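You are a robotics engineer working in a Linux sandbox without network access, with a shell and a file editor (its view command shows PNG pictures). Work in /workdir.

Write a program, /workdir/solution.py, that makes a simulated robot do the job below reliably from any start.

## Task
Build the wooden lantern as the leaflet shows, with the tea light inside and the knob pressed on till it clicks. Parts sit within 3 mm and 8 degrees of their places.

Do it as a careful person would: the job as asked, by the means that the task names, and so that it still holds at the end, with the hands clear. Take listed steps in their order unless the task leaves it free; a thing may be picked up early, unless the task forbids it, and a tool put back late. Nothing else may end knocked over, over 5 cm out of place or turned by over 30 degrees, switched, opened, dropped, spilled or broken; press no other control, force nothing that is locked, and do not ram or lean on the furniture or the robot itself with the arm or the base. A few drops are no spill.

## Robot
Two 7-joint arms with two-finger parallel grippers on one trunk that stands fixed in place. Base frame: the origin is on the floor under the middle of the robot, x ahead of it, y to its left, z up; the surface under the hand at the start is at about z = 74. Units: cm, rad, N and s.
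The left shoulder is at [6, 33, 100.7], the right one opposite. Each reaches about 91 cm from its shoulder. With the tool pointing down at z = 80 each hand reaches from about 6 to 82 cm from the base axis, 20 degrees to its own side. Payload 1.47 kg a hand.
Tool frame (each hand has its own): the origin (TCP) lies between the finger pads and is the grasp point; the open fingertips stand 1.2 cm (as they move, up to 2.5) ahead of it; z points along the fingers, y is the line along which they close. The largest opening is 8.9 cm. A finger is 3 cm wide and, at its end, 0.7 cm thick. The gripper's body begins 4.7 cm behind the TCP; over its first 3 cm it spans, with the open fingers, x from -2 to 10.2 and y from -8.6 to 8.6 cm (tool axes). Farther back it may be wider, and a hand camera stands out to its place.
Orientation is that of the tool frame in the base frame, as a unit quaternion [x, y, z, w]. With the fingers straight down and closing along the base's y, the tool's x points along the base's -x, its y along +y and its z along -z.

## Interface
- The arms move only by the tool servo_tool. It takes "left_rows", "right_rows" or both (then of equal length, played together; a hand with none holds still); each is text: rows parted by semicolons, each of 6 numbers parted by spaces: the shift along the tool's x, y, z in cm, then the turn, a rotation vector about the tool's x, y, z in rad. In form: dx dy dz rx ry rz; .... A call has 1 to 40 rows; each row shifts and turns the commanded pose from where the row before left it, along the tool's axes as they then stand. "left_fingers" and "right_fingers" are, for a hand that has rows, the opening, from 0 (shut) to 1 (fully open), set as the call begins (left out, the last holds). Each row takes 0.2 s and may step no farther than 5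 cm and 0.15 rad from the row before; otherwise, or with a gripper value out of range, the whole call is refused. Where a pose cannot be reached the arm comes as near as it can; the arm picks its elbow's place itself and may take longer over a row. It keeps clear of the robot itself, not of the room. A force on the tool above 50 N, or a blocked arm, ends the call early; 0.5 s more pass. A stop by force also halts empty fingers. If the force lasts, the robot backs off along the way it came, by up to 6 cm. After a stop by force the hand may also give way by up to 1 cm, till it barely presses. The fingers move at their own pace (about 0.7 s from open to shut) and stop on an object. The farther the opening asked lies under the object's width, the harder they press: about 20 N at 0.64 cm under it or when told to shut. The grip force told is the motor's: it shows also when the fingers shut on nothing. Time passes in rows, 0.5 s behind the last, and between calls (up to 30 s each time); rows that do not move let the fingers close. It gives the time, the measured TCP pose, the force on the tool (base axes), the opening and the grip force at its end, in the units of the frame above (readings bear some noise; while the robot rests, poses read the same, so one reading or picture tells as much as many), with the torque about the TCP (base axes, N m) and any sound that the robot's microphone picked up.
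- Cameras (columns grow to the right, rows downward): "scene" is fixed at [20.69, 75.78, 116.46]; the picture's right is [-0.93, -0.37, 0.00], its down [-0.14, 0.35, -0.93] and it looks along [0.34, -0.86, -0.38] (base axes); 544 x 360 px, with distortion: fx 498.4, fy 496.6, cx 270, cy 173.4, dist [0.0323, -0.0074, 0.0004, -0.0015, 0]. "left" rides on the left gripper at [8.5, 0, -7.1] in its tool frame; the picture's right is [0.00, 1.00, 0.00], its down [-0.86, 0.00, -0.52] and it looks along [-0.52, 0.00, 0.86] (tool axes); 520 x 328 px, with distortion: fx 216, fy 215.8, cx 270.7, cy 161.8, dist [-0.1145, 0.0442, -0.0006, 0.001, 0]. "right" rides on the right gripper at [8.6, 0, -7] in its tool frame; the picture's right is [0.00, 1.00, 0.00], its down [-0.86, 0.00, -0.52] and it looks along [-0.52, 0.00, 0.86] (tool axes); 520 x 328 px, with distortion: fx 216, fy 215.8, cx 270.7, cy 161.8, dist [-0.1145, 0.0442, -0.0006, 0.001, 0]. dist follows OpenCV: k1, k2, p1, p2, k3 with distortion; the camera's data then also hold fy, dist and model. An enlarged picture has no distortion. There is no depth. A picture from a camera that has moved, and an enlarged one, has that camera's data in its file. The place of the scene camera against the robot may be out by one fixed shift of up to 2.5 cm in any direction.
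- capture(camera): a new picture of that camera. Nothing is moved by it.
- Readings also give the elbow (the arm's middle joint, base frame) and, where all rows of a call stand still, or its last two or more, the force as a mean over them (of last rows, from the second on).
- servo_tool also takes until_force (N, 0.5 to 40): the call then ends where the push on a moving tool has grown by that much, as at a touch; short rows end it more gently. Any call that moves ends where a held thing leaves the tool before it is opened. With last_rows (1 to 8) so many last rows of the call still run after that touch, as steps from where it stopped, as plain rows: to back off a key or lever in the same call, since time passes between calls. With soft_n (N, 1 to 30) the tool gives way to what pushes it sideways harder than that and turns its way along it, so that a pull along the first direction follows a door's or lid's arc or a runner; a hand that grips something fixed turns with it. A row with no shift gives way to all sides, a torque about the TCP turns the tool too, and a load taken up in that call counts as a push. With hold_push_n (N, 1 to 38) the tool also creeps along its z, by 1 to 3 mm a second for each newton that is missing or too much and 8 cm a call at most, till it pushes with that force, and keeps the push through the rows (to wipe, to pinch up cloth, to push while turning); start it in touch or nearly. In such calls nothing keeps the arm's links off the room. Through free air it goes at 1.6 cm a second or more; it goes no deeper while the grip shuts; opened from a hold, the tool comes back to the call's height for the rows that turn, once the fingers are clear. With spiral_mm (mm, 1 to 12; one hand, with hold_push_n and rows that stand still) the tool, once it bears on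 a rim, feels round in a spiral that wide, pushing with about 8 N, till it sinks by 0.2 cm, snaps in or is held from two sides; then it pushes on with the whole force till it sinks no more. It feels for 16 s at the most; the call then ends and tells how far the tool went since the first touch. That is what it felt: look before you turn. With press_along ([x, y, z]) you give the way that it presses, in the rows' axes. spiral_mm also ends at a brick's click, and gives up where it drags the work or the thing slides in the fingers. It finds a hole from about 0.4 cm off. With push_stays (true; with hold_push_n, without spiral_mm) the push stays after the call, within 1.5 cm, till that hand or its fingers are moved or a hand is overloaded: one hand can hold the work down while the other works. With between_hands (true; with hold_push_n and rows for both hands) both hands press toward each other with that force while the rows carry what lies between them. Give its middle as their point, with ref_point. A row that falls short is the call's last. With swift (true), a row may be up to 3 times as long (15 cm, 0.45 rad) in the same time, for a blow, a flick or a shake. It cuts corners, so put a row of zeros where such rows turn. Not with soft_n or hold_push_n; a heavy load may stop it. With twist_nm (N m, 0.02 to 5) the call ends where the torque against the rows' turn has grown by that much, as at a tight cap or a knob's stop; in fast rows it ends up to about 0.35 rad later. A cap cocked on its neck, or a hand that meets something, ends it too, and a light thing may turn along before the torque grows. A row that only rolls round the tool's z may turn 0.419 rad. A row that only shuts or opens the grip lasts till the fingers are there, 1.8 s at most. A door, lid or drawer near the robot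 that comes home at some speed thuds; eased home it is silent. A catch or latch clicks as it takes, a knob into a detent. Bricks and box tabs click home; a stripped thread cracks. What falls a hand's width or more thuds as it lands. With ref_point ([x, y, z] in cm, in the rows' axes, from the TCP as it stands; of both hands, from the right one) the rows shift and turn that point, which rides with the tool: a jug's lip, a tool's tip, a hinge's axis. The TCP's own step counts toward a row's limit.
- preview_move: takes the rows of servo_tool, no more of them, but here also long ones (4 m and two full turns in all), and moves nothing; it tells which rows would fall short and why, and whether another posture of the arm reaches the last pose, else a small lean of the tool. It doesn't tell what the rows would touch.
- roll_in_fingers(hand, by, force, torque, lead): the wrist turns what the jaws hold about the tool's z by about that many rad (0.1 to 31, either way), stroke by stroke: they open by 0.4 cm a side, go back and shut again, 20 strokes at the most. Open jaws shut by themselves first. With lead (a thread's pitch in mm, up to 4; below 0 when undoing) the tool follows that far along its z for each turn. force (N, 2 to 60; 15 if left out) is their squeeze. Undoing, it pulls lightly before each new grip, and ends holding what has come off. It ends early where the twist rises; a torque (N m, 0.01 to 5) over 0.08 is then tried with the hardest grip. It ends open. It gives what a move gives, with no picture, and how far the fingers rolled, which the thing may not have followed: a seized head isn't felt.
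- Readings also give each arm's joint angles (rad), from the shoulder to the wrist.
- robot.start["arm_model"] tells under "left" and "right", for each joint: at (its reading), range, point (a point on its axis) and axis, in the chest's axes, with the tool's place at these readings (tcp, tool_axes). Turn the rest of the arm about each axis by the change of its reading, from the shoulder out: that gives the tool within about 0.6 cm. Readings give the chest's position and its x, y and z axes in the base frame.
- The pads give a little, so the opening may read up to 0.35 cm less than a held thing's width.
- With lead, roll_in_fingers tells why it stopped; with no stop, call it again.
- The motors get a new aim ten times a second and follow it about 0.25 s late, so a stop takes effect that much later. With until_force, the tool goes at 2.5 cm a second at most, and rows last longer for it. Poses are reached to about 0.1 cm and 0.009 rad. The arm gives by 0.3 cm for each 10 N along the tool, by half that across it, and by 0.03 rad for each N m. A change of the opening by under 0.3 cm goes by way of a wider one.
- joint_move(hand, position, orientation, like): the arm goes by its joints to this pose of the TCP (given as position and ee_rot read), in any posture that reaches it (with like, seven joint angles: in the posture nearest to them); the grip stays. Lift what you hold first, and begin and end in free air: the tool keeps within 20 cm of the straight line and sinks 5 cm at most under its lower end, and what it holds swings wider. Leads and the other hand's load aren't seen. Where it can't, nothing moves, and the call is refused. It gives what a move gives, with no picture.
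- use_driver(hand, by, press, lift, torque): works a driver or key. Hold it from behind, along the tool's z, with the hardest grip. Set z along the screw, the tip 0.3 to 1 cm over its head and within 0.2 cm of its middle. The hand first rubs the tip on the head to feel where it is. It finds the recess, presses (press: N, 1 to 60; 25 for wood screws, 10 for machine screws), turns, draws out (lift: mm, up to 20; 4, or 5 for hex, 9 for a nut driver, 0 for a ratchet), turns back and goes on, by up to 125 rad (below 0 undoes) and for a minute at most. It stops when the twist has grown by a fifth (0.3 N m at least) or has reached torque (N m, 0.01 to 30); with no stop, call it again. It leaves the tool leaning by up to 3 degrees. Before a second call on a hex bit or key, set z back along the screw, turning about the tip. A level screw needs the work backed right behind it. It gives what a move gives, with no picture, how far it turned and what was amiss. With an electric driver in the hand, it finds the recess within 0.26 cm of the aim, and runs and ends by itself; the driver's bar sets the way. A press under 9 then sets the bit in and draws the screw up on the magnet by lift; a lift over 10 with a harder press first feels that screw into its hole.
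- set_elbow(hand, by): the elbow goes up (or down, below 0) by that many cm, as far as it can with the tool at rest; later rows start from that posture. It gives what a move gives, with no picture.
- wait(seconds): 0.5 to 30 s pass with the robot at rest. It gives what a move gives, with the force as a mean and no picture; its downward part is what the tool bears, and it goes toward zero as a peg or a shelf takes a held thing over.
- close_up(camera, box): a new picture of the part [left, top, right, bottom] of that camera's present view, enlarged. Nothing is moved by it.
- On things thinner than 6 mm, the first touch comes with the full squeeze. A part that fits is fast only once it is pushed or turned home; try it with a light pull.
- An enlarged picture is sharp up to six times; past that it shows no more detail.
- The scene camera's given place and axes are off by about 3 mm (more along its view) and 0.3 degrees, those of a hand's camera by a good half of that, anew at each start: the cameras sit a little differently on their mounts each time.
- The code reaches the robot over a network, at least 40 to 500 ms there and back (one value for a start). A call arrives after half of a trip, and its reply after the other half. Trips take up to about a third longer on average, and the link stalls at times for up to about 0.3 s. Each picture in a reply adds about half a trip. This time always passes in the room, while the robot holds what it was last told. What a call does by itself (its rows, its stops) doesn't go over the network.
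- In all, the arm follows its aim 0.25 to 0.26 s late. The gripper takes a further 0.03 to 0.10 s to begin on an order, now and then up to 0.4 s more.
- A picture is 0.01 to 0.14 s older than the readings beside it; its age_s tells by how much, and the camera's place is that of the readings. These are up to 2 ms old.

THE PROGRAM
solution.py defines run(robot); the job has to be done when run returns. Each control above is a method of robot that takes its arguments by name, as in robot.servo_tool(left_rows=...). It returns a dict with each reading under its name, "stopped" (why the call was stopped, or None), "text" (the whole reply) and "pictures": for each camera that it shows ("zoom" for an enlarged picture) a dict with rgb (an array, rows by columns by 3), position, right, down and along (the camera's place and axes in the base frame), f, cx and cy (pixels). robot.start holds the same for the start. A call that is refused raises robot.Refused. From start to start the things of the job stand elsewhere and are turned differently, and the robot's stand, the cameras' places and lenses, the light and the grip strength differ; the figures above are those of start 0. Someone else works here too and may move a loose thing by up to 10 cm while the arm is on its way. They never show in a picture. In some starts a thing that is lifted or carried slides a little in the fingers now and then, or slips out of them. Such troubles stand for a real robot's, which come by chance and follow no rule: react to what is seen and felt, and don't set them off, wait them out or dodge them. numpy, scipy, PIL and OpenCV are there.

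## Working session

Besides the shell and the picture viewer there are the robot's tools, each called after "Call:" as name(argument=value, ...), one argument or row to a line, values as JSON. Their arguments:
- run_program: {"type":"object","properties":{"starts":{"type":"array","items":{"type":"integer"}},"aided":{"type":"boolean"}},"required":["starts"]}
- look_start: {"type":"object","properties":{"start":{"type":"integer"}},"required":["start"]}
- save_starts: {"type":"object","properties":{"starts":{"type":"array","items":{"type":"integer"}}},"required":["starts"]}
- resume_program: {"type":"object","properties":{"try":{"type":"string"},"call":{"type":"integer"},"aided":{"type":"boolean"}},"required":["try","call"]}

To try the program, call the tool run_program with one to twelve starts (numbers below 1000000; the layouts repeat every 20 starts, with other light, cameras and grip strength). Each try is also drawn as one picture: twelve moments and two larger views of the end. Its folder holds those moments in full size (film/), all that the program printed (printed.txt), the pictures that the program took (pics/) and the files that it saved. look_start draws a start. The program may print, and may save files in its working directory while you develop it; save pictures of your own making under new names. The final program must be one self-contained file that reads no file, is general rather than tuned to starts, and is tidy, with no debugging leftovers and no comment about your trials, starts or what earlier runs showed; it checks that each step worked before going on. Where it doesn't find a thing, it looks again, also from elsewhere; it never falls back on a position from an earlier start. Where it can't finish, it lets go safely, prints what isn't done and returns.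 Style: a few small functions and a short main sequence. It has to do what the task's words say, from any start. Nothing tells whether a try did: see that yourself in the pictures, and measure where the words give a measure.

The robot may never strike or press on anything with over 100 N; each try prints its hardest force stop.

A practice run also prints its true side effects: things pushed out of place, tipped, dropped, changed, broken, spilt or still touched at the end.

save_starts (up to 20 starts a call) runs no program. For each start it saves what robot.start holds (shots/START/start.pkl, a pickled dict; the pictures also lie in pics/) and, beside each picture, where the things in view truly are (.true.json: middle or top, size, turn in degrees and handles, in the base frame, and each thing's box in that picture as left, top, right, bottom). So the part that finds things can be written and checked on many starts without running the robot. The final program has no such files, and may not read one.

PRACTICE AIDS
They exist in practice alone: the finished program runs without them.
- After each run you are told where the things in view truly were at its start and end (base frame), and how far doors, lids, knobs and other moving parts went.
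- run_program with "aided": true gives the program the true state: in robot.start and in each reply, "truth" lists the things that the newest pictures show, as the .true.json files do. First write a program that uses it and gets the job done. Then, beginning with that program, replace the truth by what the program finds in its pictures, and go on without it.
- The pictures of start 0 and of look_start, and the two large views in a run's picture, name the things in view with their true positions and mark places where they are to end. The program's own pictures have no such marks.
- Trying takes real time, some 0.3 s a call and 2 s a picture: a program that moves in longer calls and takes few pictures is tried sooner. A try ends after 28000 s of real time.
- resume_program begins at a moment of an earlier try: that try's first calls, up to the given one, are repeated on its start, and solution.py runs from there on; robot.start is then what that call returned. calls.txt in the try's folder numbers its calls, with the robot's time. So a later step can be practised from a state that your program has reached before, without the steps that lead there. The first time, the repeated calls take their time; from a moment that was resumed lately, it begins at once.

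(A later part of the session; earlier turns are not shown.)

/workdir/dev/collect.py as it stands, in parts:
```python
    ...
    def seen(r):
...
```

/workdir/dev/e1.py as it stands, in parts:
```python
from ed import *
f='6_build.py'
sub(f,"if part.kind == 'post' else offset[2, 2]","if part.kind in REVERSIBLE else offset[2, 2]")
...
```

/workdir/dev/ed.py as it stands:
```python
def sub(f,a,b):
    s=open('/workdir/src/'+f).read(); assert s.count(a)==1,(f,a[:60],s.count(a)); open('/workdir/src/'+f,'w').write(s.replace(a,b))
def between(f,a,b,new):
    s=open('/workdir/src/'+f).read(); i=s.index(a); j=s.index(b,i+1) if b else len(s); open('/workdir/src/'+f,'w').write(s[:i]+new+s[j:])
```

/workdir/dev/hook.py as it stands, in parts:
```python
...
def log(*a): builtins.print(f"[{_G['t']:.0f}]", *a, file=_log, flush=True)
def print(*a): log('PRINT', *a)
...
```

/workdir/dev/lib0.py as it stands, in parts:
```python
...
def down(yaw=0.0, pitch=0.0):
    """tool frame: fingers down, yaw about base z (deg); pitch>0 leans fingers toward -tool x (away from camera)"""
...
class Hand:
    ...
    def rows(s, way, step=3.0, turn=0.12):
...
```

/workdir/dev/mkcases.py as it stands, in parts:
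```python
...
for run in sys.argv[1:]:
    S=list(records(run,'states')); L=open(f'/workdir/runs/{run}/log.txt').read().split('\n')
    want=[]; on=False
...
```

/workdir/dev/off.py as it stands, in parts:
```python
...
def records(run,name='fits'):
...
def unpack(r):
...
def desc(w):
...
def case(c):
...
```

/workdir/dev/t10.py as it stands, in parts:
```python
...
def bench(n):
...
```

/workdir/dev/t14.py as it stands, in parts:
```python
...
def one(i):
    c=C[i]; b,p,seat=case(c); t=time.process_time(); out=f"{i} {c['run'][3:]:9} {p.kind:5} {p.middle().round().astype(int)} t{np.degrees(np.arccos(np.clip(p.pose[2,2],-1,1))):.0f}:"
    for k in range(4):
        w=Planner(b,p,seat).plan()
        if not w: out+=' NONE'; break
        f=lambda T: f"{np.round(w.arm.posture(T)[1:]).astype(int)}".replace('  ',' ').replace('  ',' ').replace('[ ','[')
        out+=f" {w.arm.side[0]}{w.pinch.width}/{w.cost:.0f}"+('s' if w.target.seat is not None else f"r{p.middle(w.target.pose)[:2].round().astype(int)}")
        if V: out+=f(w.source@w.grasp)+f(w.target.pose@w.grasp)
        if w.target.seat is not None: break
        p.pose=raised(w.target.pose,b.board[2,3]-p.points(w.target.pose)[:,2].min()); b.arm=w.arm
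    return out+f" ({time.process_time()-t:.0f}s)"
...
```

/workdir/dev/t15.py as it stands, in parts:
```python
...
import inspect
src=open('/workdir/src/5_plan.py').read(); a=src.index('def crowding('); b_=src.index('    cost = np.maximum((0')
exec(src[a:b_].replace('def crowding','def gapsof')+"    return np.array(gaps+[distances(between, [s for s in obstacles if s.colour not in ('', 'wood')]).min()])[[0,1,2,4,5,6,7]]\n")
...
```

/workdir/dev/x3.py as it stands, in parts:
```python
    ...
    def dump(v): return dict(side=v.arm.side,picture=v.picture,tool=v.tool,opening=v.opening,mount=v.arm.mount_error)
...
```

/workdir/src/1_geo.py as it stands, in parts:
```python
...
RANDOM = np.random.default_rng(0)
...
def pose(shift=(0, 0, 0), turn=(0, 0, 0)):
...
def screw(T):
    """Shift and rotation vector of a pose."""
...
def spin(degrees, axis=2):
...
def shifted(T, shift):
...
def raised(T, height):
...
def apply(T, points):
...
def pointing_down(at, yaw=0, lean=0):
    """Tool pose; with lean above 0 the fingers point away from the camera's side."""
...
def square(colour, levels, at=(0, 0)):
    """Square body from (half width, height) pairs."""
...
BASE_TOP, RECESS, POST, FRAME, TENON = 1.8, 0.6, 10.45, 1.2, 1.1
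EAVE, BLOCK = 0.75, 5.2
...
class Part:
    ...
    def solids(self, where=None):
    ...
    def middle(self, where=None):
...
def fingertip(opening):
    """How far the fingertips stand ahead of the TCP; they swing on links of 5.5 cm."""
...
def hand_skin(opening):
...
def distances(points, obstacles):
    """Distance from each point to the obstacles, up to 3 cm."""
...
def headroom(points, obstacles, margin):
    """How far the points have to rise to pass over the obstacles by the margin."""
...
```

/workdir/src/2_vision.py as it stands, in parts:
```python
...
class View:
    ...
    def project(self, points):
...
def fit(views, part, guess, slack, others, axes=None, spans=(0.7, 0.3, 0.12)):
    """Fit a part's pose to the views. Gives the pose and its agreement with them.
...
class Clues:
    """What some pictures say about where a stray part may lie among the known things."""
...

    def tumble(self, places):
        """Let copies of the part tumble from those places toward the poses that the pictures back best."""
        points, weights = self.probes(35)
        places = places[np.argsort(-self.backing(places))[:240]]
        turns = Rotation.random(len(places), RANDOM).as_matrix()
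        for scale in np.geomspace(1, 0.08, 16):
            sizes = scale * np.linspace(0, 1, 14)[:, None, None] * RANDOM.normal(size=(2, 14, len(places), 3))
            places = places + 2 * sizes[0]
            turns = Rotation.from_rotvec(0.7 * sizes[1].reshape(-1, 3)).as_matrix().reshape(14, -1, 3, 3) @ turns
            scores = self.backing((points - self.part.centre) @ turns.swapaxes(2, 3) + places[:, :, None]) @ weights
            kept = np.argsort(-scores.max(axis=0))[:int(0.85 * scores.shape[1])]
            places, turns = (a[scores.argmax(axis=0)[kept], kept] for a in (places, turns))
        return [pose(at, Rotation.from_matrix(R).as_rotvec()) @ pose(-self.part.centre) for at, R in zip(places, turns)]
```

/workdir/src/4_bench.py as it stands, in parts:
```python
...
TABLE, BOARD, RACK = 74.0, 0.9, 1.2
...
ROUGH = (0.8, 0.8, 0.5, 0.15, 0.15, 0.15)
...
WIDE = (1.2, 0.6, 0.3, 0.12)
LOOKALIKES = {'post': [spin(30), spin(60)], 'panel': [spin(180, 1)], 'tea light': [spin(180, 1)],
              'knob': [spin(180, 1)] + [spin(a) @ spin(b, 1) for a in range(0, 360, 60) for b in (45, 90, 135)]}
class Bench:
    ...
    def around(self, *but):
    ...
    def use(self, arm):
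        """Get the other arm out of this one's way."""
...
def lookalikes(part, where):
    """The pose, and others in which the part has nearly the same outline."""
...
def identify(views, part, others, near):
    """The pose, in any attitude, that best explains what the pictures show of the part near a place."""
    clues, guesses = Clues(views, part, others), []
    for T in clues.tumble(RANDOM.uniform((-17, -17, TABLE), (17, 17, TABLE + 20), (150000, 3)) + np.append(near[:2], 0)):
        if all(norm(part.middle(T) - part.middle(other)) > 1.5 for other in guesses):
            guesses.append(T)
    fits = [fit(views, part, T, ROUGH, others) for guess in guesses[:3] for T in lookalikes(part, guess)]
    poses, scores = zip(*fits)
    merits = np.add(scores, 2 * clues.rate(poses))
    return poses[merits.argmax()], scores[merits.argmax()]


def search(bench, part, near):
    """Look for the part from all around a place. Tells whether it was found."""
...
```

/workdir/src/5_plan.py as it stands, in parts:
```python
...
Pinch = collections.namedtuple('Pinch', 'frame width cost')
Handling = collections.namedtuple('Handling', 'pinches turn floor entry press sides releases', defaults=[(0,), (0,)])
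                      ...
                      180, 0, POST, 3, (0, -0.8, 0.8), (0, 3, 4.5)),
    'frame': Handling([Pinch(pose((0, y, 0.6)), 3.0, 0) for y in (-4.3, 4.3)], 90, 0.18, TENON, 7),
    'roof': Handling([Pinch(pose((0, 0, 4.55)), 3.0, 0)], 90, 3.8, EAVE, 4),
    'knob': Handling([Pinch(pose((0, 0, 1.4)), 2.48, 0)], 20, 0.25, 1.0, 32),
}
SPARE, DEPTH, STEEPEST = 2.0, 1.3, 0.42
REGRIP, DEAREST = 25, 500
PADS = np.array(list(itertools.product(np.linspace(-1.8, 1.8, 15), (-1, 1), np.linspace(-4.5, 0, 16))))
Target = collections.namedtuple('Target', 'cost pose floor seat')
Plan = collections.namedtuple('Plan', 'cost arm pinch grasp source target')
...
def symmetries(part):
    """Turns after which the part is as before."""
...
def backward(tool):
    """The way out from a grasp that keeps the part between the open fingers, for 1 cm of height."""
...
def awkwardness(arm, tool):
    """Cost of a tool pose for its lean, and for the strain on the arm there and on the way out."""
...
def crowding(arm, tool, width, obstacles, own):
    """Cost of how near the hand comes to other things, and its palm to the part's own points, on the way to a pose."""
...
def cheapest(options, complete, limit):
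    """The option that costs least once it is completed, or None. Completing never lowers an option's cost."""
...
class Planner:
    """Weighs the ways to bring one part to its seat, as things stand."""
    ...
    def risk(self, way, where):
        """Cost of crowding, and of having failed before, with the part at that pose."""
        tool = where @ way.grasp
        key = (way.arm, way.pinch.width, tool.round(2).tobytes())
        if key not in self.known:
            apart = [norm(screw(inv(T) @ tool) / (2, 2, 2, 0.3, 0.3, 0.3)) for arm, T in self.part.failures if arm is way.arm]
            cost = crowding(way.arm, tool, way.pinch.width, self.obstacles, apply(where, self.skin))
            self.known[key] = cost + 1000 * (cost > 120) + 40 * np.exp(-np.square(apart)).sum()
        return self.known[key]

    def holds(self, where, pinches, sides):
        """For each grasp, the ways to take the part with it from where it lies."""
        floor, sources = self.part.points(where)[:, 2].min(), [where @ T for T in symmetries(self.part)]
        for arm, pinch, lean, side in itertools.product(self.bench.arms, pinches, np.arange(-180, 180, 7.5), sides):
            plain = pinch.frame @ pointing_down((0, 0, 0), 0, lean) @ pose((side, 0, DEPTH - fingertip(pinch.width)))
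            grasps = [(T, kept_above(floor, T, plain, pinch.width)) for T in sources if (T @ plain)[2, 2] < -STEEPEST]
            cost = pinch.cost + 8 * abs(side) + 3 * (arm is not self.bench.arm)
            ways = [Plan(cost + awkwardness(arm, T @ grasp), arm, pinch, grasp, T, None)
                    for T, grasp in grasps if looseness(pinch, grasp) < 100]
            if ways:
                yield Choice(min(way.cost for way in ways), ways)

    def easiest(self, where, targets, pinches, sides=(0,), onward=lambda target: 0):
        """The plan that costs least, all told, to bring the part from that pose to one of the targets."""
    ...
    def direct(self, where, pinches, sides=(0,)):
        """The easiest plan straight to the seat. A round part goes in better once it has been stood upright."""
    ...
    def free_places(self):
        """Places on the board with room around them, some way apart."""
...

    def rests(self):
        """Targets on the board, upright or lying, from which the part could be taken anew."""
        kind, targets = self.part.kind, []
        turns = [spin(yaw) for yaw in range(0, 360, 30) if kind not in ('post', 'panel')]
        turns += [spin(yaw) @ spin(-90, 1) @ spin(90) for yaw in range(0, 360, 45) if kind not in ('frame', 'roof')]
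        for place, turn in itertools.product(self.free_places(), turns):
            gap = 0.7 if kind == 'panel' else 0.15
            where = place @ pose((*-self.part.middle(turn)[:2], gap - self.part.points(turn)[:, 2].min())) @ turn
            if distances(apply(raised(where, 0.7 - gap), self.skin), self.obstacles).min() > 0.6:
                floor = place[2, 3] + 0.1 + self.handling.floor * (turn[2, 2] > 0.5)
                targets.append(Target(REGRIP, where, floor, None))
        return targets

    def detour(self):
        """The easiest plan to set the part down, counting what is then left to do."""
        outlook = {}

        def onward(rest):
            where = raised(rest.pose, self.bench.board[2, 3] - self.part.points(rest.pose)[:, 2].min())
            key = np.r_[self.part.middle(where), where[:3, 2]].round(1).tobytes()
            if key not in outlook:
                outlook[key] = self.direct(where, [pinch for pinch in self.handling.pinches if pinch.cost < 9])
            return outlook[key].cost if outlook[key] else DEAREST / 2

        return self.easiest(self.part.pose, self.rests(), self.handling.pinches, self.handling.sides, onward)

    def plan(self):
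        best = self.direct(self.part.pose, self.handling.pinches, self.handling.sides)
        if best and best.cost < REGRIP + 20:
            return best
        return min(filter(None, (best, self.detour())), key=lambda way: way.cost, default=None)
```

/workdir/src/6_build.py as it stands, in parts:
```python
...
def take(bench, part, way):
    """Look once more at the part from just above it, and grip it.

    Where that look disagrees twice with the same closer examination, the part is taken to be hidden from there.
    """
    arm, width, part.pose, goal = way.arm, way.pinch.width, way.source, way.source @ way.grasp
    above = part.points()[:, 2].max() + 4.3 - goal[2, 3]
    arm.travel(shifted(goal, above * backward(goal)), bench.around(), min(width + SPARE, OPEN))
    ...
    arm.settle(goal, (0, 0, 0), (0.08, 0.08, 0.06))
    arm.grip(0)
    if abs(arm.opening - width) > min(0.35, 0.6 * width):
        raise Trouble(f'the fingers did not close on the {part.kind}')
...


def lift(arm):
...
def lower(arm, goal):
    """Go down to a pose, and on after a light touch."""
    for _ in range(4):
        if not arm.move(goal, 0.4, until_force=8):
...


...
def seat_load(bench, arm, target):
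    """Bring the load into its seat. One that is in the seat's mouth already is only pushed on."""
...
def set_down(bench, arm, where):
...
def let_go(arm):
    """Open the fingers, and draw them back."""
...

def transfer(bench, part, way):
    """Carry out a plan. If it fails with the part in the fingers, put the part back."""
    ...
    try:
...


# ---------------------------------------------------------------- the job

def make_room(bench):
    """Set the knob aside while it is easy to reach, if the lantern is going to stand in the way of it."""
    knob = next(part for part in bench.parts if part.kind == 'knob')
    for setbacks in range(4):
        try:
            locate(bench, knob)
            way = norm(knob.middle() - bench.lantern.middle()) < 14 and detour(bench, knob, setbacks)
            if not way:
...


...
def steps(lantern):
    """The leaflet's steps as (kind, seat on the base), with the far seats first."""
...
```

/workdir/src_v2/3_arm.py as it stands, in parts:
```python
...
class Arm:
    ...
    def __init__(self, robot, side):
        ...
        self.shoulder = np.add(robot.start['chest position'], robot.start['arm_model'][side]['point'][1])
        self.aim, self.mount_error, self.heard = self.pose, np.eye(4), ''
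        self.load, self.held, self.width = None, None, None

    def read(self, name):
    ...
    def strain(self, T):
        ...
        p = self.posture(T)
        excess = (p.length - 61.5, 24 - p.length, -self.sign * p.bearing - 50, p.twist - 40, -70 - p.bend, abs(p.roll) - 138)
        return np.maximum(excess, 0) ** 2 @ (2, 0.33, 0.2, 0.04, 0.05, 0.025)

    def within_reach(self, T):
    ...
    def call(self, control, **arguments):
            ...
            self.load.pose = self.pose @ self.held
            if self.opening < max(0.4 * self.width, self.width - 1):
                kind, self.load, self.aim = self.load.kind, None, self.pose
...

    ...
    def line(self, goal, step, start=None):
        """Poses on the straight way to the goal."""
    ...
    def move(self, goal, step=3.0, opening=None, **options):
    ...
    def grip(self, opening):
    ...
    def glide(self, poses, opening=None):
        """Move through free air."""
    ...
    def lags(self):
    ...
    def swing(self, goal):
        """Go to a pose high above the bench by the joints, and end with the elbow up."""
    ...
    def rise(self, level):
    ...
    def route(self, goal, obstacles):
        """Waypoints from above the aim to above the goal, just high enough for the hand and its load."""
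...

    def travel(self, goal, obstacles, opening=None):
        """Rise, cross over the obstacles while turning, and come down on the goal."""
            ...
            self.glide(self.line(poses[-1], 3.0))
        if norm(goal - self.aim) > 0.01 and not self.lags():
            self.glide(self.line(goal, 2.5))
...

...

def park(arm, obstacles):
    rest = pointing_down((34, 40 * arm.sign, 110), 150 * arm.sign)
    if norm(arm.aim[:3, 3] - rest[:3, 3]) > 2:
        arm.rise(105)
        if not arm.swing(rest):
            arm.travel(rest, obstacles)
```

```bash
cd /workdir/dev && cat > e2.py <<'EOF'
from ed import *
f='5_plan.py'
sub(f,"""    'frame': Handling([Pinch(pose((0, y, 0.6)), 3.0, 0) for y in (-4.3, 4.3)], 90, 0.18, TENON, 7),
    'roof': Handling([Pinch(pose((0, 0, 4.55)), 3.0, 0)], 90, 3.8, EAVE, 4),
""","""    'frame': Handling([Pinch(pose((0, y, 0.6)), 3.0, 0) for y in (-4.3, 4.3)]
                      + [Pinch(pose((0, 4.8, 0.6)) @ spin(90, 0), FRAME, 20)], 90, 0.18, TENON, 7),
    'roof': Handling([Pinch(pose((0, 0, 4.55)), 3.0, 0), Pinch(pose((0, 5.2, 1.4)) @ spin(90, 0), 1.35, 40)],
                     90, 3.8, EAVE, 4),
""")
sub(f,"""SPARE, DEPTH, STEEPEST = 2.0, 1.3, 0.42
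REGRIP, DEAREST = 25, 500
""","""# The attitudes in which a part may be set down. From a slanting one it sinks flat as the fingers leave.
UPRIGHT, LYING, SLANTING = np.eye(4), spin(90, 1), spin(45, 0)
RESTS = {'tea light': [UPRIGHT, LYING], 'knob': [UPRIGHT, LYING], 'post': [LYING],
         'panel': [spin(90, 0)] + [SLANTING @ spin(angle, 1) for angle in range(0, 360, 90)],
         'frame': [UPRIGHT, SLANTING], 'roof': [UPRIGHT, SLANTING]}
SPARE, DEPTH, STEEPEST = 2.0, 1.3, 0.42
REGRIP, SINKING, DRAGGING, DEAREST = 25, 90, 230, 700
""")
between(f,"            apart = [norm(","    def holds(","""            apart = [norm(screw(inv(T) @ tool) / (3, 3, 3, 0.4, 0.4, 0.4)) for arm, T in self.part.failures if arm is way.arm]
            self.known[key] = (crowding(way.arm, tool, way.pinch.width, self.obstacles, apply(where, self.skin))
                               + 80 * np.exp(-np.square(apart)).sum())
        return self.known[key]

""")
sub(f,"floor, sources = self.part.points(where)[:, 2].min(), [where @ T for T in symmetries(self.part)]",
"floor = max(self.part.points(where)[:, 2].min(), TABLE)\n        sources = [where @ T for T in symmetries(self.part)]")
between(f,"    def rests(self):",None,'''    def rests(self):
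        """Targets on the board from which the part could be taken anew."""
        kind, targets = self.part.kind, []
        for place, yaw, attitude in itertools.product(self.free_places(), range(0, 360, 45), RESTS[kind]):
            turn, gap = spin(yaw) @ attitude, 0.7 if kind == 'panel' else 0.15
            where = place @ pose((*-self.part.middle(turn)[:2], gap - self.part.points(turn)[:, 2].min())) @ turn
            if distances(apply(raised(where, 0.7 - gap), self.skin), self.obstacles).min() > 0.6:
                floor = place[2, 3] + 0.1 + self.handling.floor * (attitude is UPRIGHT)
                targets.append(Target(REGRIP + SINKING * (abs(turn[2]).max() < 0.9), where, floor, None))
        return targets

    def detour(self):
        """The easiest plan to set the part down, counting what is then left to do."""
        outlook = {}

        def onward(rest):
            if rest.cost > REGRIP:
                return 0
            where = raised(rest.pose, self.bench.board[2, 3] - self.part.points(rest.pose)[:, 2].min())
            key = np.r_[self.part.middle(where), where[:3, 2]].round(1).tobytes()
            if key not in outlook:
                outlook[key] = self.direct(where, [pinch for pinch in self.handling.pinches if pinch.cost < 9])
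            return outlook[key].cost if outlook[key] else DRAGGING

        return self.easiest(self.part.pose, self.rests(), self.handling.pinches, self.handling.sides, onward)

    def way_out(self):
        """The part's pose a little way off toward open space, or None where it is hemmed in."""
        points = apply(self.part.pose, self.skin)
        things = [s for s in self.obstacles if s.high[2] > points[:, 2].min() + 0.4]

        def gaps(shift):
            return [distances(points + share * shift, things).min() for share in (0, 0.15, 0.3, 0.6, 1)]

        shifts = [apply(spin(yaw), (6, 0, 0)) for yaw in range(0, 360, 15)]
        shift = max(shifts, key=lambda s: sum(gaps(s)) - 0.2 * abs(self.part.middle()[0] + s[0] - 48))
        return shifted(self.part.pose, shift) if min(gaps(shift)) > gaps(shift)[0] - 0.1 else None

    def drag(self):
        """The easiest plan to press the fingertips on the part and draw it toward open space."""
        where, end, ways = self.part.pose, self.way_out(), []
        if end is None:
            return None
        spots = [self.part.middle()] + [(self.part.middle() + 2 * point) / 3 for point in self.part.points()[:12]]
        for spot, yaw, lean in itertools.product(spots, range(0, 360, 30), (0, 25)):
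            tool = pointing_down(spot, yaw, lean) @ pose((0, 0, -fingertip(SPARE)))
            tool = raised(tool, headroom(apply(tool, hand_skin(SPARE)), self.part.solids(), 0))
            cost = DRAGGING + 5 * (tool[2, 3] - TABLE) + norm((spot - self.part.middle())[:2])
            ways += [Plan(cost + awkwardness(arm, tool), arm, PRESS, inv(where) @ tool, where, Target(0, end, 0, None))
                     for arm in self.bench.arms]
        return cheapest(ways, lambda way, _: way._replace(cost=way.cost + self.risk(way, where) + self.risk(way, end)), DEAREST)

    def plan(self):
        best = self.direct(self.part.pose, self.handling.pinches, self.handling.sides)
        for other, least in ((self.detour, REGRIP + 20), (self.drag, DRAGGING)):
            if not best or best.cost > least:
                best = min(filter(None, (best, other())), key=lambda way: way.cost, default=None)
        return best
''')
sub(f,"Target = collections","PRESS = Pinch(None, 0, 0)\nTarget = collections")
EOF
python3 e2.py; sed -i "s/        p.pose=raised(w.target.pose,b.board\[2,3\]-p.points(w.target.pose)\[:,2\].min()); b.arm=w.arm/        if w.target.cost!=REGRIP: out+=' ~'; break\n&/" t14.py; time python3 t14.py 2 4 8 9 13 14 19 21 26 28 29 31 41 44 46 47 48 51 v 2>&1 | cut -c1-200
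```

```text
2 _start4   panel [46 21 81] t27: l7.3/113r[36 22][21 -38 24 -57 9][26 -21 17 33 -49] r7.3/51s[43 41 43 -44 -10][42 44 39 29 99] (21s)
4 _start8   post  [53 19 76] t101: l1.8/27s[52 9 37 80 -150][51 -48 48 34 -93] (1s)
8 _start20  post  [51  8 78] t90: l1.8/291r[36 24][40 -26 6 29 -43][23 -10 11 24 -93] r1.8/17s[45 41 42 -52 -9][55 49 15 83 34] (12s)
9 _start20  panel [46 21 81] t27: l7.3/111r[36 24][21 -36 23 -58 11][25 -18 18 32 -52] r7.3/51s[45 42 43 -42 -12][42 44 39 29 100] (24s)
13 _start20  panel [49 14 79] t75: l0/271r[44 17][29 -20 38 16 129][23 -16 43 17 134] ~ (8s)
14 _start20  panel [53 16 76] t78: r7.3/125r[ 49 -28][62 46 3 74 27][40 2 15 52 -33] r7.3/50s[55 -11 20 93 156][41 25 39 41 -80] (9s)
19 _start21  post  [56 20 77] t92: l0/270r[56 26][38 -5 31 27 92][38 3 30 30 85] ~ (10s)
21 _start21  panel [57  6 79] t31: r0.4/71s[59 26 30 63 37][52 37 9 46 -44] (7s)
26 _start22  panel [45 -4 79] t46: r0.4/246s[54 17 31 79 49][41 23 0 52 -23] (12s)
28 _start23  panel [54 13 80] t90: r0.4/151r[ 41 -30][49 45 20 33 24][50 7 4 90 -95] ~ (5s)
29 _start23  panel [47 16 76] t106: l7.3/114s[26 -51 35 -76 19][42 -41 54 28 -130] (8s)
31 _start23  roof  [ 59 -20  77] t138: r1.35/191r[ 51 -32][30 28 22 -42 -100][51 24 24 86 -43] ~ (0s)
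41 _start26  panel [78  0 75] t94: l7.3/128r[ 52 -16][59 -18 40 34 -70][41 -48 3 -28 -1] r7.3/57s[56 2 27 88 148][54 16 34 54 -82] (8s)
44 _start26  knob  [ 54 -29  76] t180: r2.48/141r[ 52 -28][31 30 37 -66 -9][53 5 2 78 -4] r2.48/44r[ 52 -38][25 13 9 -66 -4][54 -16 13 82 -22] r2.48/3s[32 -6 1 8 1][59 24 5 68 56] (15s)
46 _start27  panel [50 -1 78] t50: r7.3/82s[47 37 1 43 45][53 41 29 94 -142] (7s)
47 _start27  panel [65 -3 76] t93: r0/366r[59 -5][58 30 0 55 30][52 32 0 47 28] ~ (4s)
48 _start27  panel [56  1 76] t81: r7.3/81r[ 43 -28][52 31 11 43 48][29 7 0 25 -97] r7.3/40s[35 -21 39 58 150][58 46 23 98 38] (6s)
51 _start35  panel [65 -1 80] t43: r7.3/636r[51  0][54 30 9 36 -35][48 47 30 49 60] l7.3/37s[32 -28 12 -55 -2][45 -38 36 26 -109] (12s)
real	1m30.139s
user	2m51.278s
sys	0m0.166s
```

```bash
cd /workdir/dev && cat > t16.py <<'EOF'
from off import *
C=pickle.load(open('cases.pkl','rb'))
b,p,seat=case(C[int(sys.argv[1])]); P=Planner(b,p,seat)
print(len(b.parts),(b.lantern.pose@seat)[:3,3],len(b.lantern.shape))
print(desc(P.direct(p.pose,P.handling.pinches,P.handling.sides)))
print(desc(P.easiest(p.pose,P.rests(),P.handling.pinches,P.handling.sides)))
for r in P.rests()[:16]:
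    w=raised(r.pose,b.board[2,3]-p.points(r.pose)[:,2].min()); print(p.middle(w),w[:3,2],desc(P.direct(w,P.handling.pinches[:2])))
EOF
python3 t16.py 19
```

```text
10 [50.74 -5.86 76.61] 22
none
l w1.8 cost 277 rest pick [56.2 20.9 78.8] yaw 256 lean 20 put [42.2 -9.5 77.9] yaw 135 lean 23
[ 61.4  -32.54  75.8 ] [1. 0. 0.] r w1.8 cost 20 seat pick [ 57.1 -32.5  77.8] yaw 180 lean -30 put [50.7 -3.8 86.1] yaw -90 lean 60
[ 61.4  -32.54  75.8 ] [0.71 0.71 0.  ] r w1.8 cost 21 seat pick [ 58.4 -35.6  77.8] yaw 225 lean -30 put [50.7 -3.8 86.1] yaw -90 lean 60
[ 61.4  -32.54  75.8 ] [0. 1. 0.] r w1.8 cost 13 seat pick [ 61.4 -37.2  77.6] yaw 270 lean -52 put [50.7 -4.  86.5] yaw -90 lean 38
[ 61.4  -32.54  75.8 ] [-0.71  0.71  0.  ] l w1.8 cost 19 seat pick [ 58.1 -29.3  77.6] yaw 135 lean -52 put [50.7 -4.  86.5] yaw -90 lean 38
[ 61.4  -32.54  75.8 ] [-1.  0.  0.] r w1.8 cost 20 seat pick [ 57.1 -32.5  77.8] yaw 180 lean -30 put [50.7 -3.8 86.1] yaw -90 lean 60
[ 61.4  -32.54  75.8 ] [-0.71 -0.71  0.  ] r w1.8 cost 21 seat pick [ 58.4 -35.6  77.8] yaw 225 lean -30 put [50.7 -3.8 86.1] yaw -90 lean 60
[ 61.4  -32.54  75.8 ] [-0. -1.  0.] r w1.8 cost 13 seat pick [ 61.4 -37.2  77.6] yaw 270 lean -52 put [50.7 -4.  86.5] yaw -90 lean 38
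[ 61.4  -32.54  75.8 ] [ 0.71 -0.71  0.  ] l w1.8 cost 19 seat pick [ 58.1 -29.3  77.6] yaw 135 lean -52 put [50.7 -4.  86.5] yaw -90 lean 38
[ 45.33 -20.64  75.8 ] [1. 0. 0.] r w1.8 cost 33 seat pick [ 42.9 -20.6  77.8] yaw 180 lean -30 put [50.7 -3.8 84.3] yaw -90 lean 60
[ 45.33 -20.64  75.8 ] [0.71 0.71 0.  ] r w1.8 cost 31 seat pick [ 43.6 -22.4  77.8] yaw 225 lean -30 put [50.7 -3.8 84.3] yaw -90 lean 60
[ 45.33 -20.64  75.8 ] [0. 1. 0.] r w1.8 cost 17 seat pick [ 45.3 -25.2  77.8] yaw 270 lean -45 put [50.7 -3.9 86.4] yaw -90 lean 45
[ 45.33 -20.64  75.8 ] [-0.71  0.71  0.  ] r w1.8 cost 21 seat pick [ 42.3 -17.6  77.8] yaw 135 lean -30 put [50.7 -3.8 86.1] yaw -90 lean 60
[ 45.33 -20.64  75.8 ] [-1.  0.  0.] r w1.8 cost 33 seat pick [ 42.9 -20.6  77.8] yaw 180 lean -30 put [50.7 -3.8 84.3] yaw -90 lean 60
[ 45.33 -20.64  75.8 ] [-0.71 -0.71  0.  ] r w1.8 cost 31 seat pick [ 43.6 -22.4  77.8] yaw 225 lean -30 put [50.7 -3.8 84.3] yaw -90 lean 60
[ 45.33 -20.64  75.8 ] [-0. -1.  0.] r w1.8 cost 17 seat pick [ 45.3 -25.2  77.8] yaw 270 lean -45 put [50.7 -3.9 86.4] yaw -90 lean 45
[ 45.33 -20.64  75.8 ] [ 0.71 -0.71  0.  ] r w1.8 cost 21 seat pick [ 42.3 -17.6  77.8] yaw 135 lean -30 put [50.7 -3.8 86.1] yaw -90 lean 60
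```

```bash
cd /workdir/dev && cat > e3.py <<'EOF'
from ed import *
f='5_plan.py'
between(f,"UPRIGHT, LYING, SLANTING =","SPARE, DEPTH","""UPRIGHT, LYING, SLANTING = np.eye(4), [spin(90, 1), spin(-90, 1)], spin(45, 0)
RESTS = {'tea light': [UPRIGHT] + LYING, 'knob': [UPRIGHT] + LYING, 'post': LYING,
         'panel': [spin(90, 0), spin(-90, 0)] + [SLANTING @ spin(angle, 1) for angle in range(0, 360, 90)],
         'frame': [UPRIGHT, SLANTING], 'roof': [UPRIGHT, SLANTING]}
""")
sub(f,"""    'roof': Handling([Pinch(pose((0, 0, 4.55)), 3.0, 0), Pinch(pose((0, 5.2, 1.4)) @ spin(90, 0), 1.35, 40)],
                     90, 3.8, EAVE, 4),
""","""    'roof': Handling([Pinch(pose((0, 0, 4.55)), 3.0, 0)]
                     + [Pinch(pose((0, 5.2, 1.4)) @ spin(turn, 0), 1.35, 40) for turn in (90, -90)], 90, 3.8, EAVE, 4),
""")
f='3_arm.py'
sub(f,"""        self.aim, self.mount_error, self.heard = self.pose, np.eye(4), ''
""","""        self.rest = pointing_down((34, 40 * self.sign, 110), 150 * self.sign)
        self.aim, self.mount_error, self.heard = self.pose, np.eye(4), ''
""")
sub(f,"if self.opening < max(0.4 * self.width, self.width - 1):","if self.opening < max(0.4 * self.width, self.width - 0.8):")
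between(f,"    def travel(self","        if norm(goal - self.aim) > 0.01",'''    def cross(self, goal, obstacles, opening):
        poses, pace = [self.aim], 2.5 if self.load else 4.5
        for waypoint in self.route(goal, obstacles):
            poses += self.line(waypoint, pace, poses[-1])
        self.glide(poses[1:], opening)

    def untangle(self):
        """Rise, and bring the elbow up and the wrist the right way round."""
        self.rise(118 if self.load else 106)
        if not self.swing(self.aim):
            self.swing(self.rest)

    def travel(self, goal, obstacles, opening=None):
        """Rise, cross over the obstacles while turning, and come down on the goal."""
        if abs(self.read('joint angles')[4]) > 1.9:
            self.untangle()
        self.cross(goal, obstacles, opening)
        if abs(self.read('joint angles')[2]) > 0.9 or self.lags():
            self.untangle()
            self.cross(goal, obstacles, opening)
''')
between(f,"def park(arm",None,'''def park(arm, obstacles):
    if norm(arm.aim[:3, 3] - arm.rest[:3, 3]) > 2:
        arm.rise(105)
        if not arm.swing(arm.rest):
            arm.travel(arm.rest, obstacles)
''')
f='6_build.py'
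sub(f,"    arm.grip(0)\n","    arm.grip(max(width - 1.3, 0))\n")
between(f,"def transfer(bench","# ---------------------------------------------------------------- the job",'''def drag(bench, arm, way):
    """Press the fingertips on a part, and draw it along."""
    start = way.source @ way.grasp
    arm.travel(shifted(start, 3 * backward(start)), bench.around(), SPARE)
    arm.move(shifted(start, -0.5 * backward(start)), 0.3, until_force=2)
    arm.move(shifted(arm.aim, (way.target.pose - way.source)[:3, 3]), 0.4, hold_push_n=3)
    arm.aim = arm.pose


def transfer(bench, part, way):
    """Carry out a plan. If it fails, note at which end, and put back a part that is still in the fingers."""
    arm, source = bench.use(way.arm), way.source
    try:
        if way.pinch is PRESS:
            drag(bench, arm, way)
            part.pose = way.target.pose
            part.failures.append((arm, way.source @ way.grasp))
            return
        take(bench, part, way)
        source = part.pose
        if way.target.seat is None:
            lift(arm)
            set_down(bench, arm, way.target.pose)
        else:
            seat_load(bench, arm, way.target)
            part.pose = bench.lantern.pose @ way.target.seat
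    except (Trouble, arm.robot.Refused):
        part.failures.append((arm, (way.target.pose if arm.load else way.source) @ way.grasp))
        if arm.load:
            set_down(bench, arm, source)
        raise
    finally:
        let_go(arm)


''')
sub(f,"def make_room(bench):","def make_room(bench, seat):")
sub(f,"    for setbacks in range(4):","    for _ in range(4):")
sub(f,"detour(bench, knob, setbacks)","Planner(bench, knob, seat).detour()")
sub(f,"""        make_room(bench)
        for kind, seat in steps(bench.lantern):""","""        make_room(bench, dict(steps(bench.lantern))['knob'])
        for kind, seat in steps(bench.lantern):""")
EOF
python3 e3.py; time python3 t14.py 2 8 13 14 19 31 41 44 48 v 2>&1 | cut -c1-200
```

```text
2 _start4   panel [46 21 81] t27: l7.3/113r[36 22][21 -38 24 -57 9][26 -21 17 33 -49] r7.3/51s[43 41 43 -44 -10][42 44 39 29 99] (33s)
8 _start20  post  [51  8 78] t90: l1.8/291r[36 24][40 -26 6 29 -43][23 -10 11 24 -93] r1.8/17s[45 41 42 -52 -9][55 49 15 83 34] (17s)
13 _start20  panel [49 14 79] t75: l0/271r[44 17][29 -20 38 16 129][23 -16 43 17 134] ~ (9s)
14 _start20  panel [53 16 76] t78: r7.3/125r[ 49 -28][62 46 3 74 27][40 2 15 52 -33] r7.3/50s[55 -11 20 93 156][41 25 39 41 -80] (15s)
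19 _start21  post  [56 20 77] t92: l1.8/69r[41  1][44 -11 2 39 89][40 -46 0 33 -89] r1.8/17s[25 43 1 -66 0][57 44 20 88 38] (11s)
31 _start23  roof  [ 59 -20  77] t138: r1.35/191r[ 51 -32][30 28 22 -42 -100][51 24 24 86 -43] ~ (1s)
41 _start26  panel [78  0 75] t94: l7.3/128r[ 52 -16][59 -18 40 34 -70][41 -48 3 -28 -1] r7.3/57s[56 2 27 88 148][54 16 34 54 -82] (13s)
44 _start26  knob  [ 54 -29  76] t180: r2.48/141r[ 52 -28][31 30 37 -66 -9][53 5 2 78 -4] r2.48/44r[ 52 -38][25 13 9 -66 -4][54 -16 13 82 -22] r2.48/3s[32 -6 1 8 1][59 24 5 68 56] (18s)
48 _start27  panel [56  1 76] t81: r7.3/81r[ 43 -28][52 31 11 43 48][29 7 0 25 -97] r7.3/40s[35 -21 39 58 150][58 46 23 98 38] (8s)
real	1m6.605s
user	2m4.543s
sys	0m0.092s
```

```bash
cd /workdir && grep -H " identify .* near" runs/01[567]_start*/log.txt | sed 's/ \+/ /g; s/runs\///; s/\/log.txt//; s/\[ /[/g' | awk '{print}' | python3 -c "
import sys,re
n=0;prev=None
for l in sys.stdin:
    m=re.search(r'^(\S+):\[(\d+)\] identify (.*) near (\[.*?\]) s=([\d.]+) at (\[.*?\]).*err \[(.*?)\].*ttilt (\d+)',l)
    if not m: continue
    e=max(abs(float(x)) for x in m[7].split()); n+=1
    if (e>0.5 or float(m[5])<0.5):
        k=(m[1],m[3])
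        c=c+1 if k==prev else 0
        prev=k
        if c<3: print(m[1],m[2],m[3],'near',[round(float(x)) for x in m[4][1:-1].split()],'s',m[5],'at',[round(float(x)) for x in m[6][1:-1].split()],'e',round(e,1),'t',m[8])
print(n)"; cat dev/mkcases.py
```

```text
017_start20 373 post near [51, 20, 94] s 0.36 at [49, 23, 83] e 0.8 t 0
017_start22 1301 panel near [45, -7, 82] s 0.46 at [45, -7, 82] e 0.0 t 6
017_start22 1395 base near [45, -11, 76] s 0.07 at [40, -12, 78] e 2.8 t 0
017_start22 1441 base near [50, -10, 74] s 0.04 at [41, -8, 77] e 4.2 t 0
017_start22 1471 base near [60, 31, 74] s 0.20 at [59, 35, 79] e 47.2 t 0
017_start23 183 tea light near [43, 17, 77] s 0.39 at [42, 26, 77] e 0.6 t 0
017_start23 1381 panel near [60, 10, 74] s 0.31 at [59, 11, 80] e 1.7 t 30
017_start23 1416 panel near [56, 9, 95] s 0.45 at [59, 12, 81] e 0.1 t 30
017_start23 1482 panel near [60, 11, 74] s 0.32 at [59, 12, 79] e 2.1 t 30
017_start23 5718 roof near [53, -13, 94] s 0.24 at [52, -16, 78] e 1.6 t 0
017_start23 5769 roof near [53, -13, 74] s 0.40 at [53, -15, 79] e 1.4 t 0
017_start26 1252 roof near [63, -17, 94] s 0.11 at [61, -18, 79] e 1.6 t 8
017_start26 1292 roof near [59, -18, 74] s 0.14 at [59, -19, 78] e 3.6 t 8
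017_start26 1324 roof near [88, -15, 74] s 0.24 at [89, -15, 81] e 26.2 t 8
017_start35 822 panel near [61, -1, 96] s 0.63 at [66, -1, 80] e 0.7 t 42
017_start35 886 panel near [63, 1, 74] s 0.26 at [66, -2, 82] e 1.1 t 42
302
# collect (bench state, part pose after a drop) from runs into cases.pkl
from off import *
import re,os
cases=pickle.load(open('cases.pkl','rb')) if os.path.exists('cases.pkl') else []
for run in sys.argv[1:]:
    S=list(records(run,'states')); L=open(f'/workdir/runs/{run}/log.txt').read().split('\n')
    want=[]; on=False
    for l in L:
        if 'DROP' in l or 'left the tool' in l: on=True
        m=re.search(r'fit#(\d+) call (\d+) examine (\w+) . s=([\d.]+)',l)
        if on and m and m[3]!='base' and float(m[4])>0.6: want.append((int(m[1]),int(m[2]))); on=False
    R=dict(want)
    for j,r in enumerate(records(run)):
        if j in R:
            i=max(k for k,s in enumerate(S) if s['n']<R[j]); s=S[i]
            if s['parts'][s['index']][0]==r['kind']: cases.append(dict(run=run,fit=j,state=i,where=r['where'],s=s,kind=r['kind']))
pickle.dump(cases,open('cases.pkl','wb')); print(len(cases))
```

```bash
cd /workdir/dev && cat > mkid.py <<'EOF'
# collect identify calls (views, others, near, truth) into ids.pkl
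from off import *
import re,os
out=pickle.load(open('ids.pkl','rb')) if os.path.exists('ids.pkl') else []
for run in sys.argv[1:]:
    L=open(f'/workdir/runs/{run}/log.txt').read().split('\n'); want={}; seen={}
    for a,l in zip(L,L[1:]):
        m=re.search(r'^\[(\d+)\] identify (.*) near \[(.*?)\] s=([\d.]+) at \[(.*?)\].*err \[(.*?)\].*ttilt (\d+)',l); f=re.search(r'fit#(\d+)',a)
        if not(m and f): continue
        v=lambda s:np.array(s.split(),float); true=v(m[5])-v(m[6]); key=(m[2],*np.round(true/2))
        seen[key]=seen.get(key,0)+1
        if seen[key]<=3 and norm((true-v(m[3]))[:2])<17: want[int(f[1])]=dict(run=run,t=int(m[1]),near=v(m[3]),true=true,ttilt=int(m[7]),fit=int(f[1]))
    for j,r in enumerate(records(run)):
        if j in want: out.append(dict(want[j],r=r))
pickle.dump(out,open('ids.pkl','wb')); print(len(out))
EOF
python3 mkid.py $(cd ../runs; ls -d 01[567]_start*) ; cat > t17.py <<'EOF'
from off import *
from multiprocessing import Pool
C=pickle.load(open('ids.pkl','rb'))
def one(i):
    c=C[i]; r=unpack(dict(c['r'])); t=time.process_time(); p=r['part']
    w,s=identify(r['views'],p,r['others'],c['near']); e=abs(p.middle(w)-c['true']).max()
    return i,c['run'][3:],c['t'],p.kind,round(s,2),round(e,1),round(np.degrees(np.arccos(np.clip(w[2,2],-1,1)))),c['ttilt'],round(time.process_time()-t)
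ids=[int(a) for a in sys.argv[1:]] or range(len(C))
with Pool(2) as P: R=P.map(one,ids,1)
for r in R:
    if r[4]<0.5 or r[5]>0.5 or len(R)<20: print(*r)
print(len(R),'mean s',np.mean([r[4] for r in R]),'cpu',np.mean([r[-1] for r in R]))
EOF
time python3 t17.py
```

```text
81
20 _start20 2593 frame 0.74 0.8 176 0 3
34 _start22 1301 panel 0.33 6.9 177 6 4
35 _start22 1395 base 0.08 9.6 88 0 4
36 _start22 1441 base 0.06 3.1 121 0 3
42 _start23 1316 panel 0.42 4.7 30 90 3
43 _start23 1381 panel 0.24 2.3 47 30 3
44 _start23 1416 panel 0.49 0.2 30 30 3
45 _start23 1482 panel 0.38 0.2 30 30 3
46 _start23 1827 panel 0.43 4.7 30 90 3
47 _start23 2041 panel 0.47 4.6 30 90 3
48 _start23 5718 roof 0.3 2.0 28 0 3
49 _start23 5769 roof 0.46 1.0 18 0 3
65 _start26 1143 frame 0.12 0.3 172 0 3
66 _start26 1252 roof 0.28 1.2 23 8 3
68 _start26 2048 roof 0.48 0.2 57 53 3
77 _start35 822 panel 0.77 0.9 127 42 4
78 _start35 886 panel 0.85 0.9 131 42 4
79 _start35 919 panel 0.57 0.9 124 42 3
81 mean s 0.7209876543209877 cpu 3.185185185185185
real	2m12.208s
user	4m15.040s
sys	0m6.205s
```

```bash
cd /workdir/dev && cat > t18.py <<'EOF'
from off import *
C=pickle.load(open('ids.pkl','rb')); rows=[]
for i in map(int,sys.argv[1:]):
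    c=C[i]; r=unpack(dict(c['r'])); ims=[]
    for v in r['views']:
        im=np.ascontiguousarray(v.picture['rgb'][:,:,::-1]); u,w=v.project(c['true']).astype(int); u=np.clip(u,90,430); w=np.clip(w,80,248)
        ims.append(cv2.resize(im[w-80:w+80,u-90:u+90],None,fx=1.5,fy=1.5,interpolation=cv2.INTER_CUBIC))
    rows.append(np.hstack(ims))
cv2.imwrite('/workdir/v/a.png',np.vstack(rows))
EOF
python3 t18.py 48 66 43 65 77
```

```text
(no output)
```

View /workdir/v/a.png

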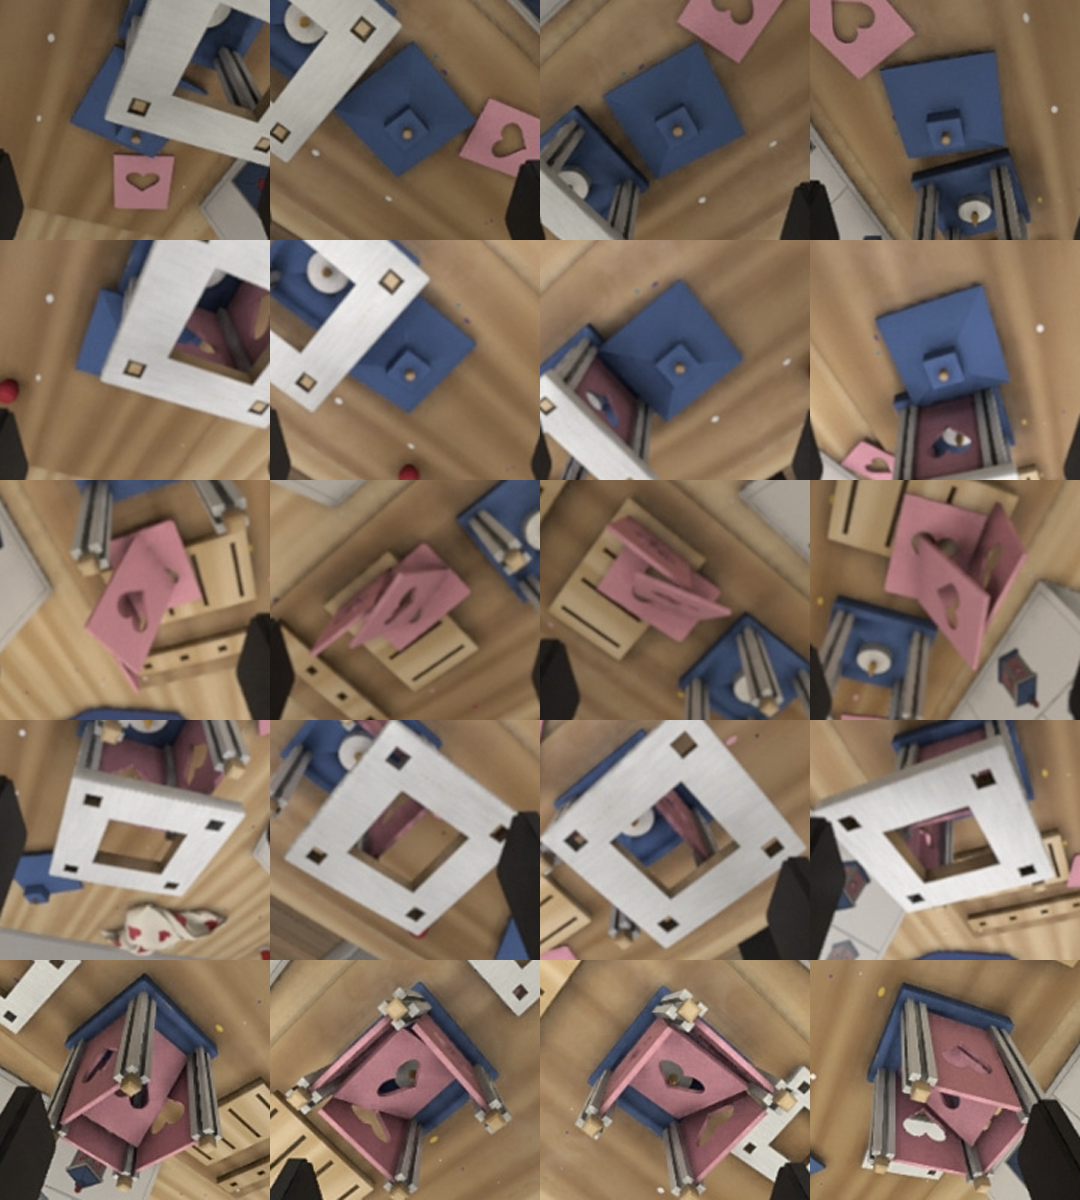

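```bash
cd /workdir/dev && cat > e4.py <<'EOF'
from ed import *
f='2_vision.py'
sub(f,'''    def tumble(self, places):
        """Let copies of the part tumble from those places toward the poses that the pictures back best."""
''','''    def tumble(self, places, axes):
        """Let copies of the part tumble about the axes, from those places toward the poses that are backed best."""
''')
sub(f,"turns = Rotation.random(len(places), RANDOM).as_matrix()","turns = Rotation.from_rotvec(RANDOM.uniform(-np.pi, np.pi, places.shape) * axes).as_matrix()")
sub(f,"Rotation.from_rotvec(0.7 * sizes[1].reshape(-1, 3))","Rotation.from_rotvec(0.7 * sizes[1].reshape(-1, 3) * axes)")
f='4_bench.py'
between(f,"    clues, guesses = Clues(views, part, others), []","    poses, scores = zip","""    clues, guesses = Clues(views, part, others), []
    places = RANDOM.uniform((-17, -17, TABLE), (17, 17, TABLE + 20), (150000, 3)) + np.append(near[:2], 0)
    for axes, count in (((1, 1, 1), 3), ((0, 0, 1), 2)):
        distinct = []
        for T in clues.tumble(places, axes):
            if all(norm(part.middle(T) - part.middle(other)) > 1.5 for other in distinct):
                distinct.append(T)
        guesses += distinct[:count]
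    fits = [fit(views, part, T, ROUGH, others, spans=WIDE) for guess in guesses for T in lookalikes(part, guess)]
""")
sub(f,"LOOKALIKES = {'post'","LOOKALIKES = {'base': [spin(90), spin(180), spin(270)], 'post'")
sub('3_arm.py',"""        excess = (p.length - 61.5, 24 - p.length, -self.sign * p.bearing - 50, p.twist - 40, -70 - p.bend, abs(p.roll) - 138)
        return np.maximum(excess, 0) ** 2 @ (2, 0.33, 0.2, 0.04, 0.05, 0.025)""","""        excess = (p.length - 61.5, 24 - p.length, -self.sign * p.bearing - 50, p.twist - 40,
                  10 - p.bend, -70 - p.bend, abs(p.roll) - 138)
        return np.maximum(excess, 0) ** 2 @ (2, 0.33, 0.2, 0.04, 0.004, 0.05, 0.025)""")
EOF
python3 e4.py; time python3 t17.py
```

```text
31 _start22 206 tea light 0.93 1.9 179 0 5
34 _start22 1301 panel 0.45 0.3 8 6 6
35 _start22 1395 base 0.13 3.2 99 0 18
36 _start22 1441 base 0.11 2.4 122 0 23
40 _start23 757 panel 0.43 1.2 71 90 5
42 _start23 1316 panel 0.44 4.7 30 90 5
43 _start23 1381 panel 0.24 0.9 36 30 6
44 _start23 1416 panel 0.49 0.2 31 30 5
45 _start23 1482 panel 0.39 0.2 30 30 4
47 _start23 2041 panel 0.48 4.7 30 90 5
50 _start23 5841 roof 0.17 1.7 115 138 5
77 _start35 822 panel 0.58 1.0 125 42 6
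78 _start35 886 panel 0.48 0.8 64 42 6
79 _start35 919 panel 0.33 4.7 174 42 5
81 mean s 0.7522222222222222 cpu 5.271604938271605
real	3m35.138s
user	6m57.828s
sys	0m7.835s
```

```bash
cd /workdir/dev && python3 t18.py 35 36 31 40; python3 - <<'EOF'
from off import *
C=pickle.load(open('ids.pkl','rb'))
for i in (35,31):
    c=C[i]; r=unpack(dict(c['r'])); print(c['true'],c['near'],[(t['name'],t['centre'],t['yaw'],t['tilt']) for t in r['truth']],len(r['part'].shape),r['part'].centre)
EOF
```

```text
[ 42.9 -12.5  75.8] [ 44.85 -11.21  75.82] [('lantern base', [42.9, -12.5, 75.8], -111.0, 0)] 37 [0.   0.   6.68]
[ 40.8 -14.8  78.6] [ 43.51 -12.75  81.09] [('battery tea light', [40.8, -14.8, 78.6], -171.0, 0)] 2 [0.   0.   1.95]
```

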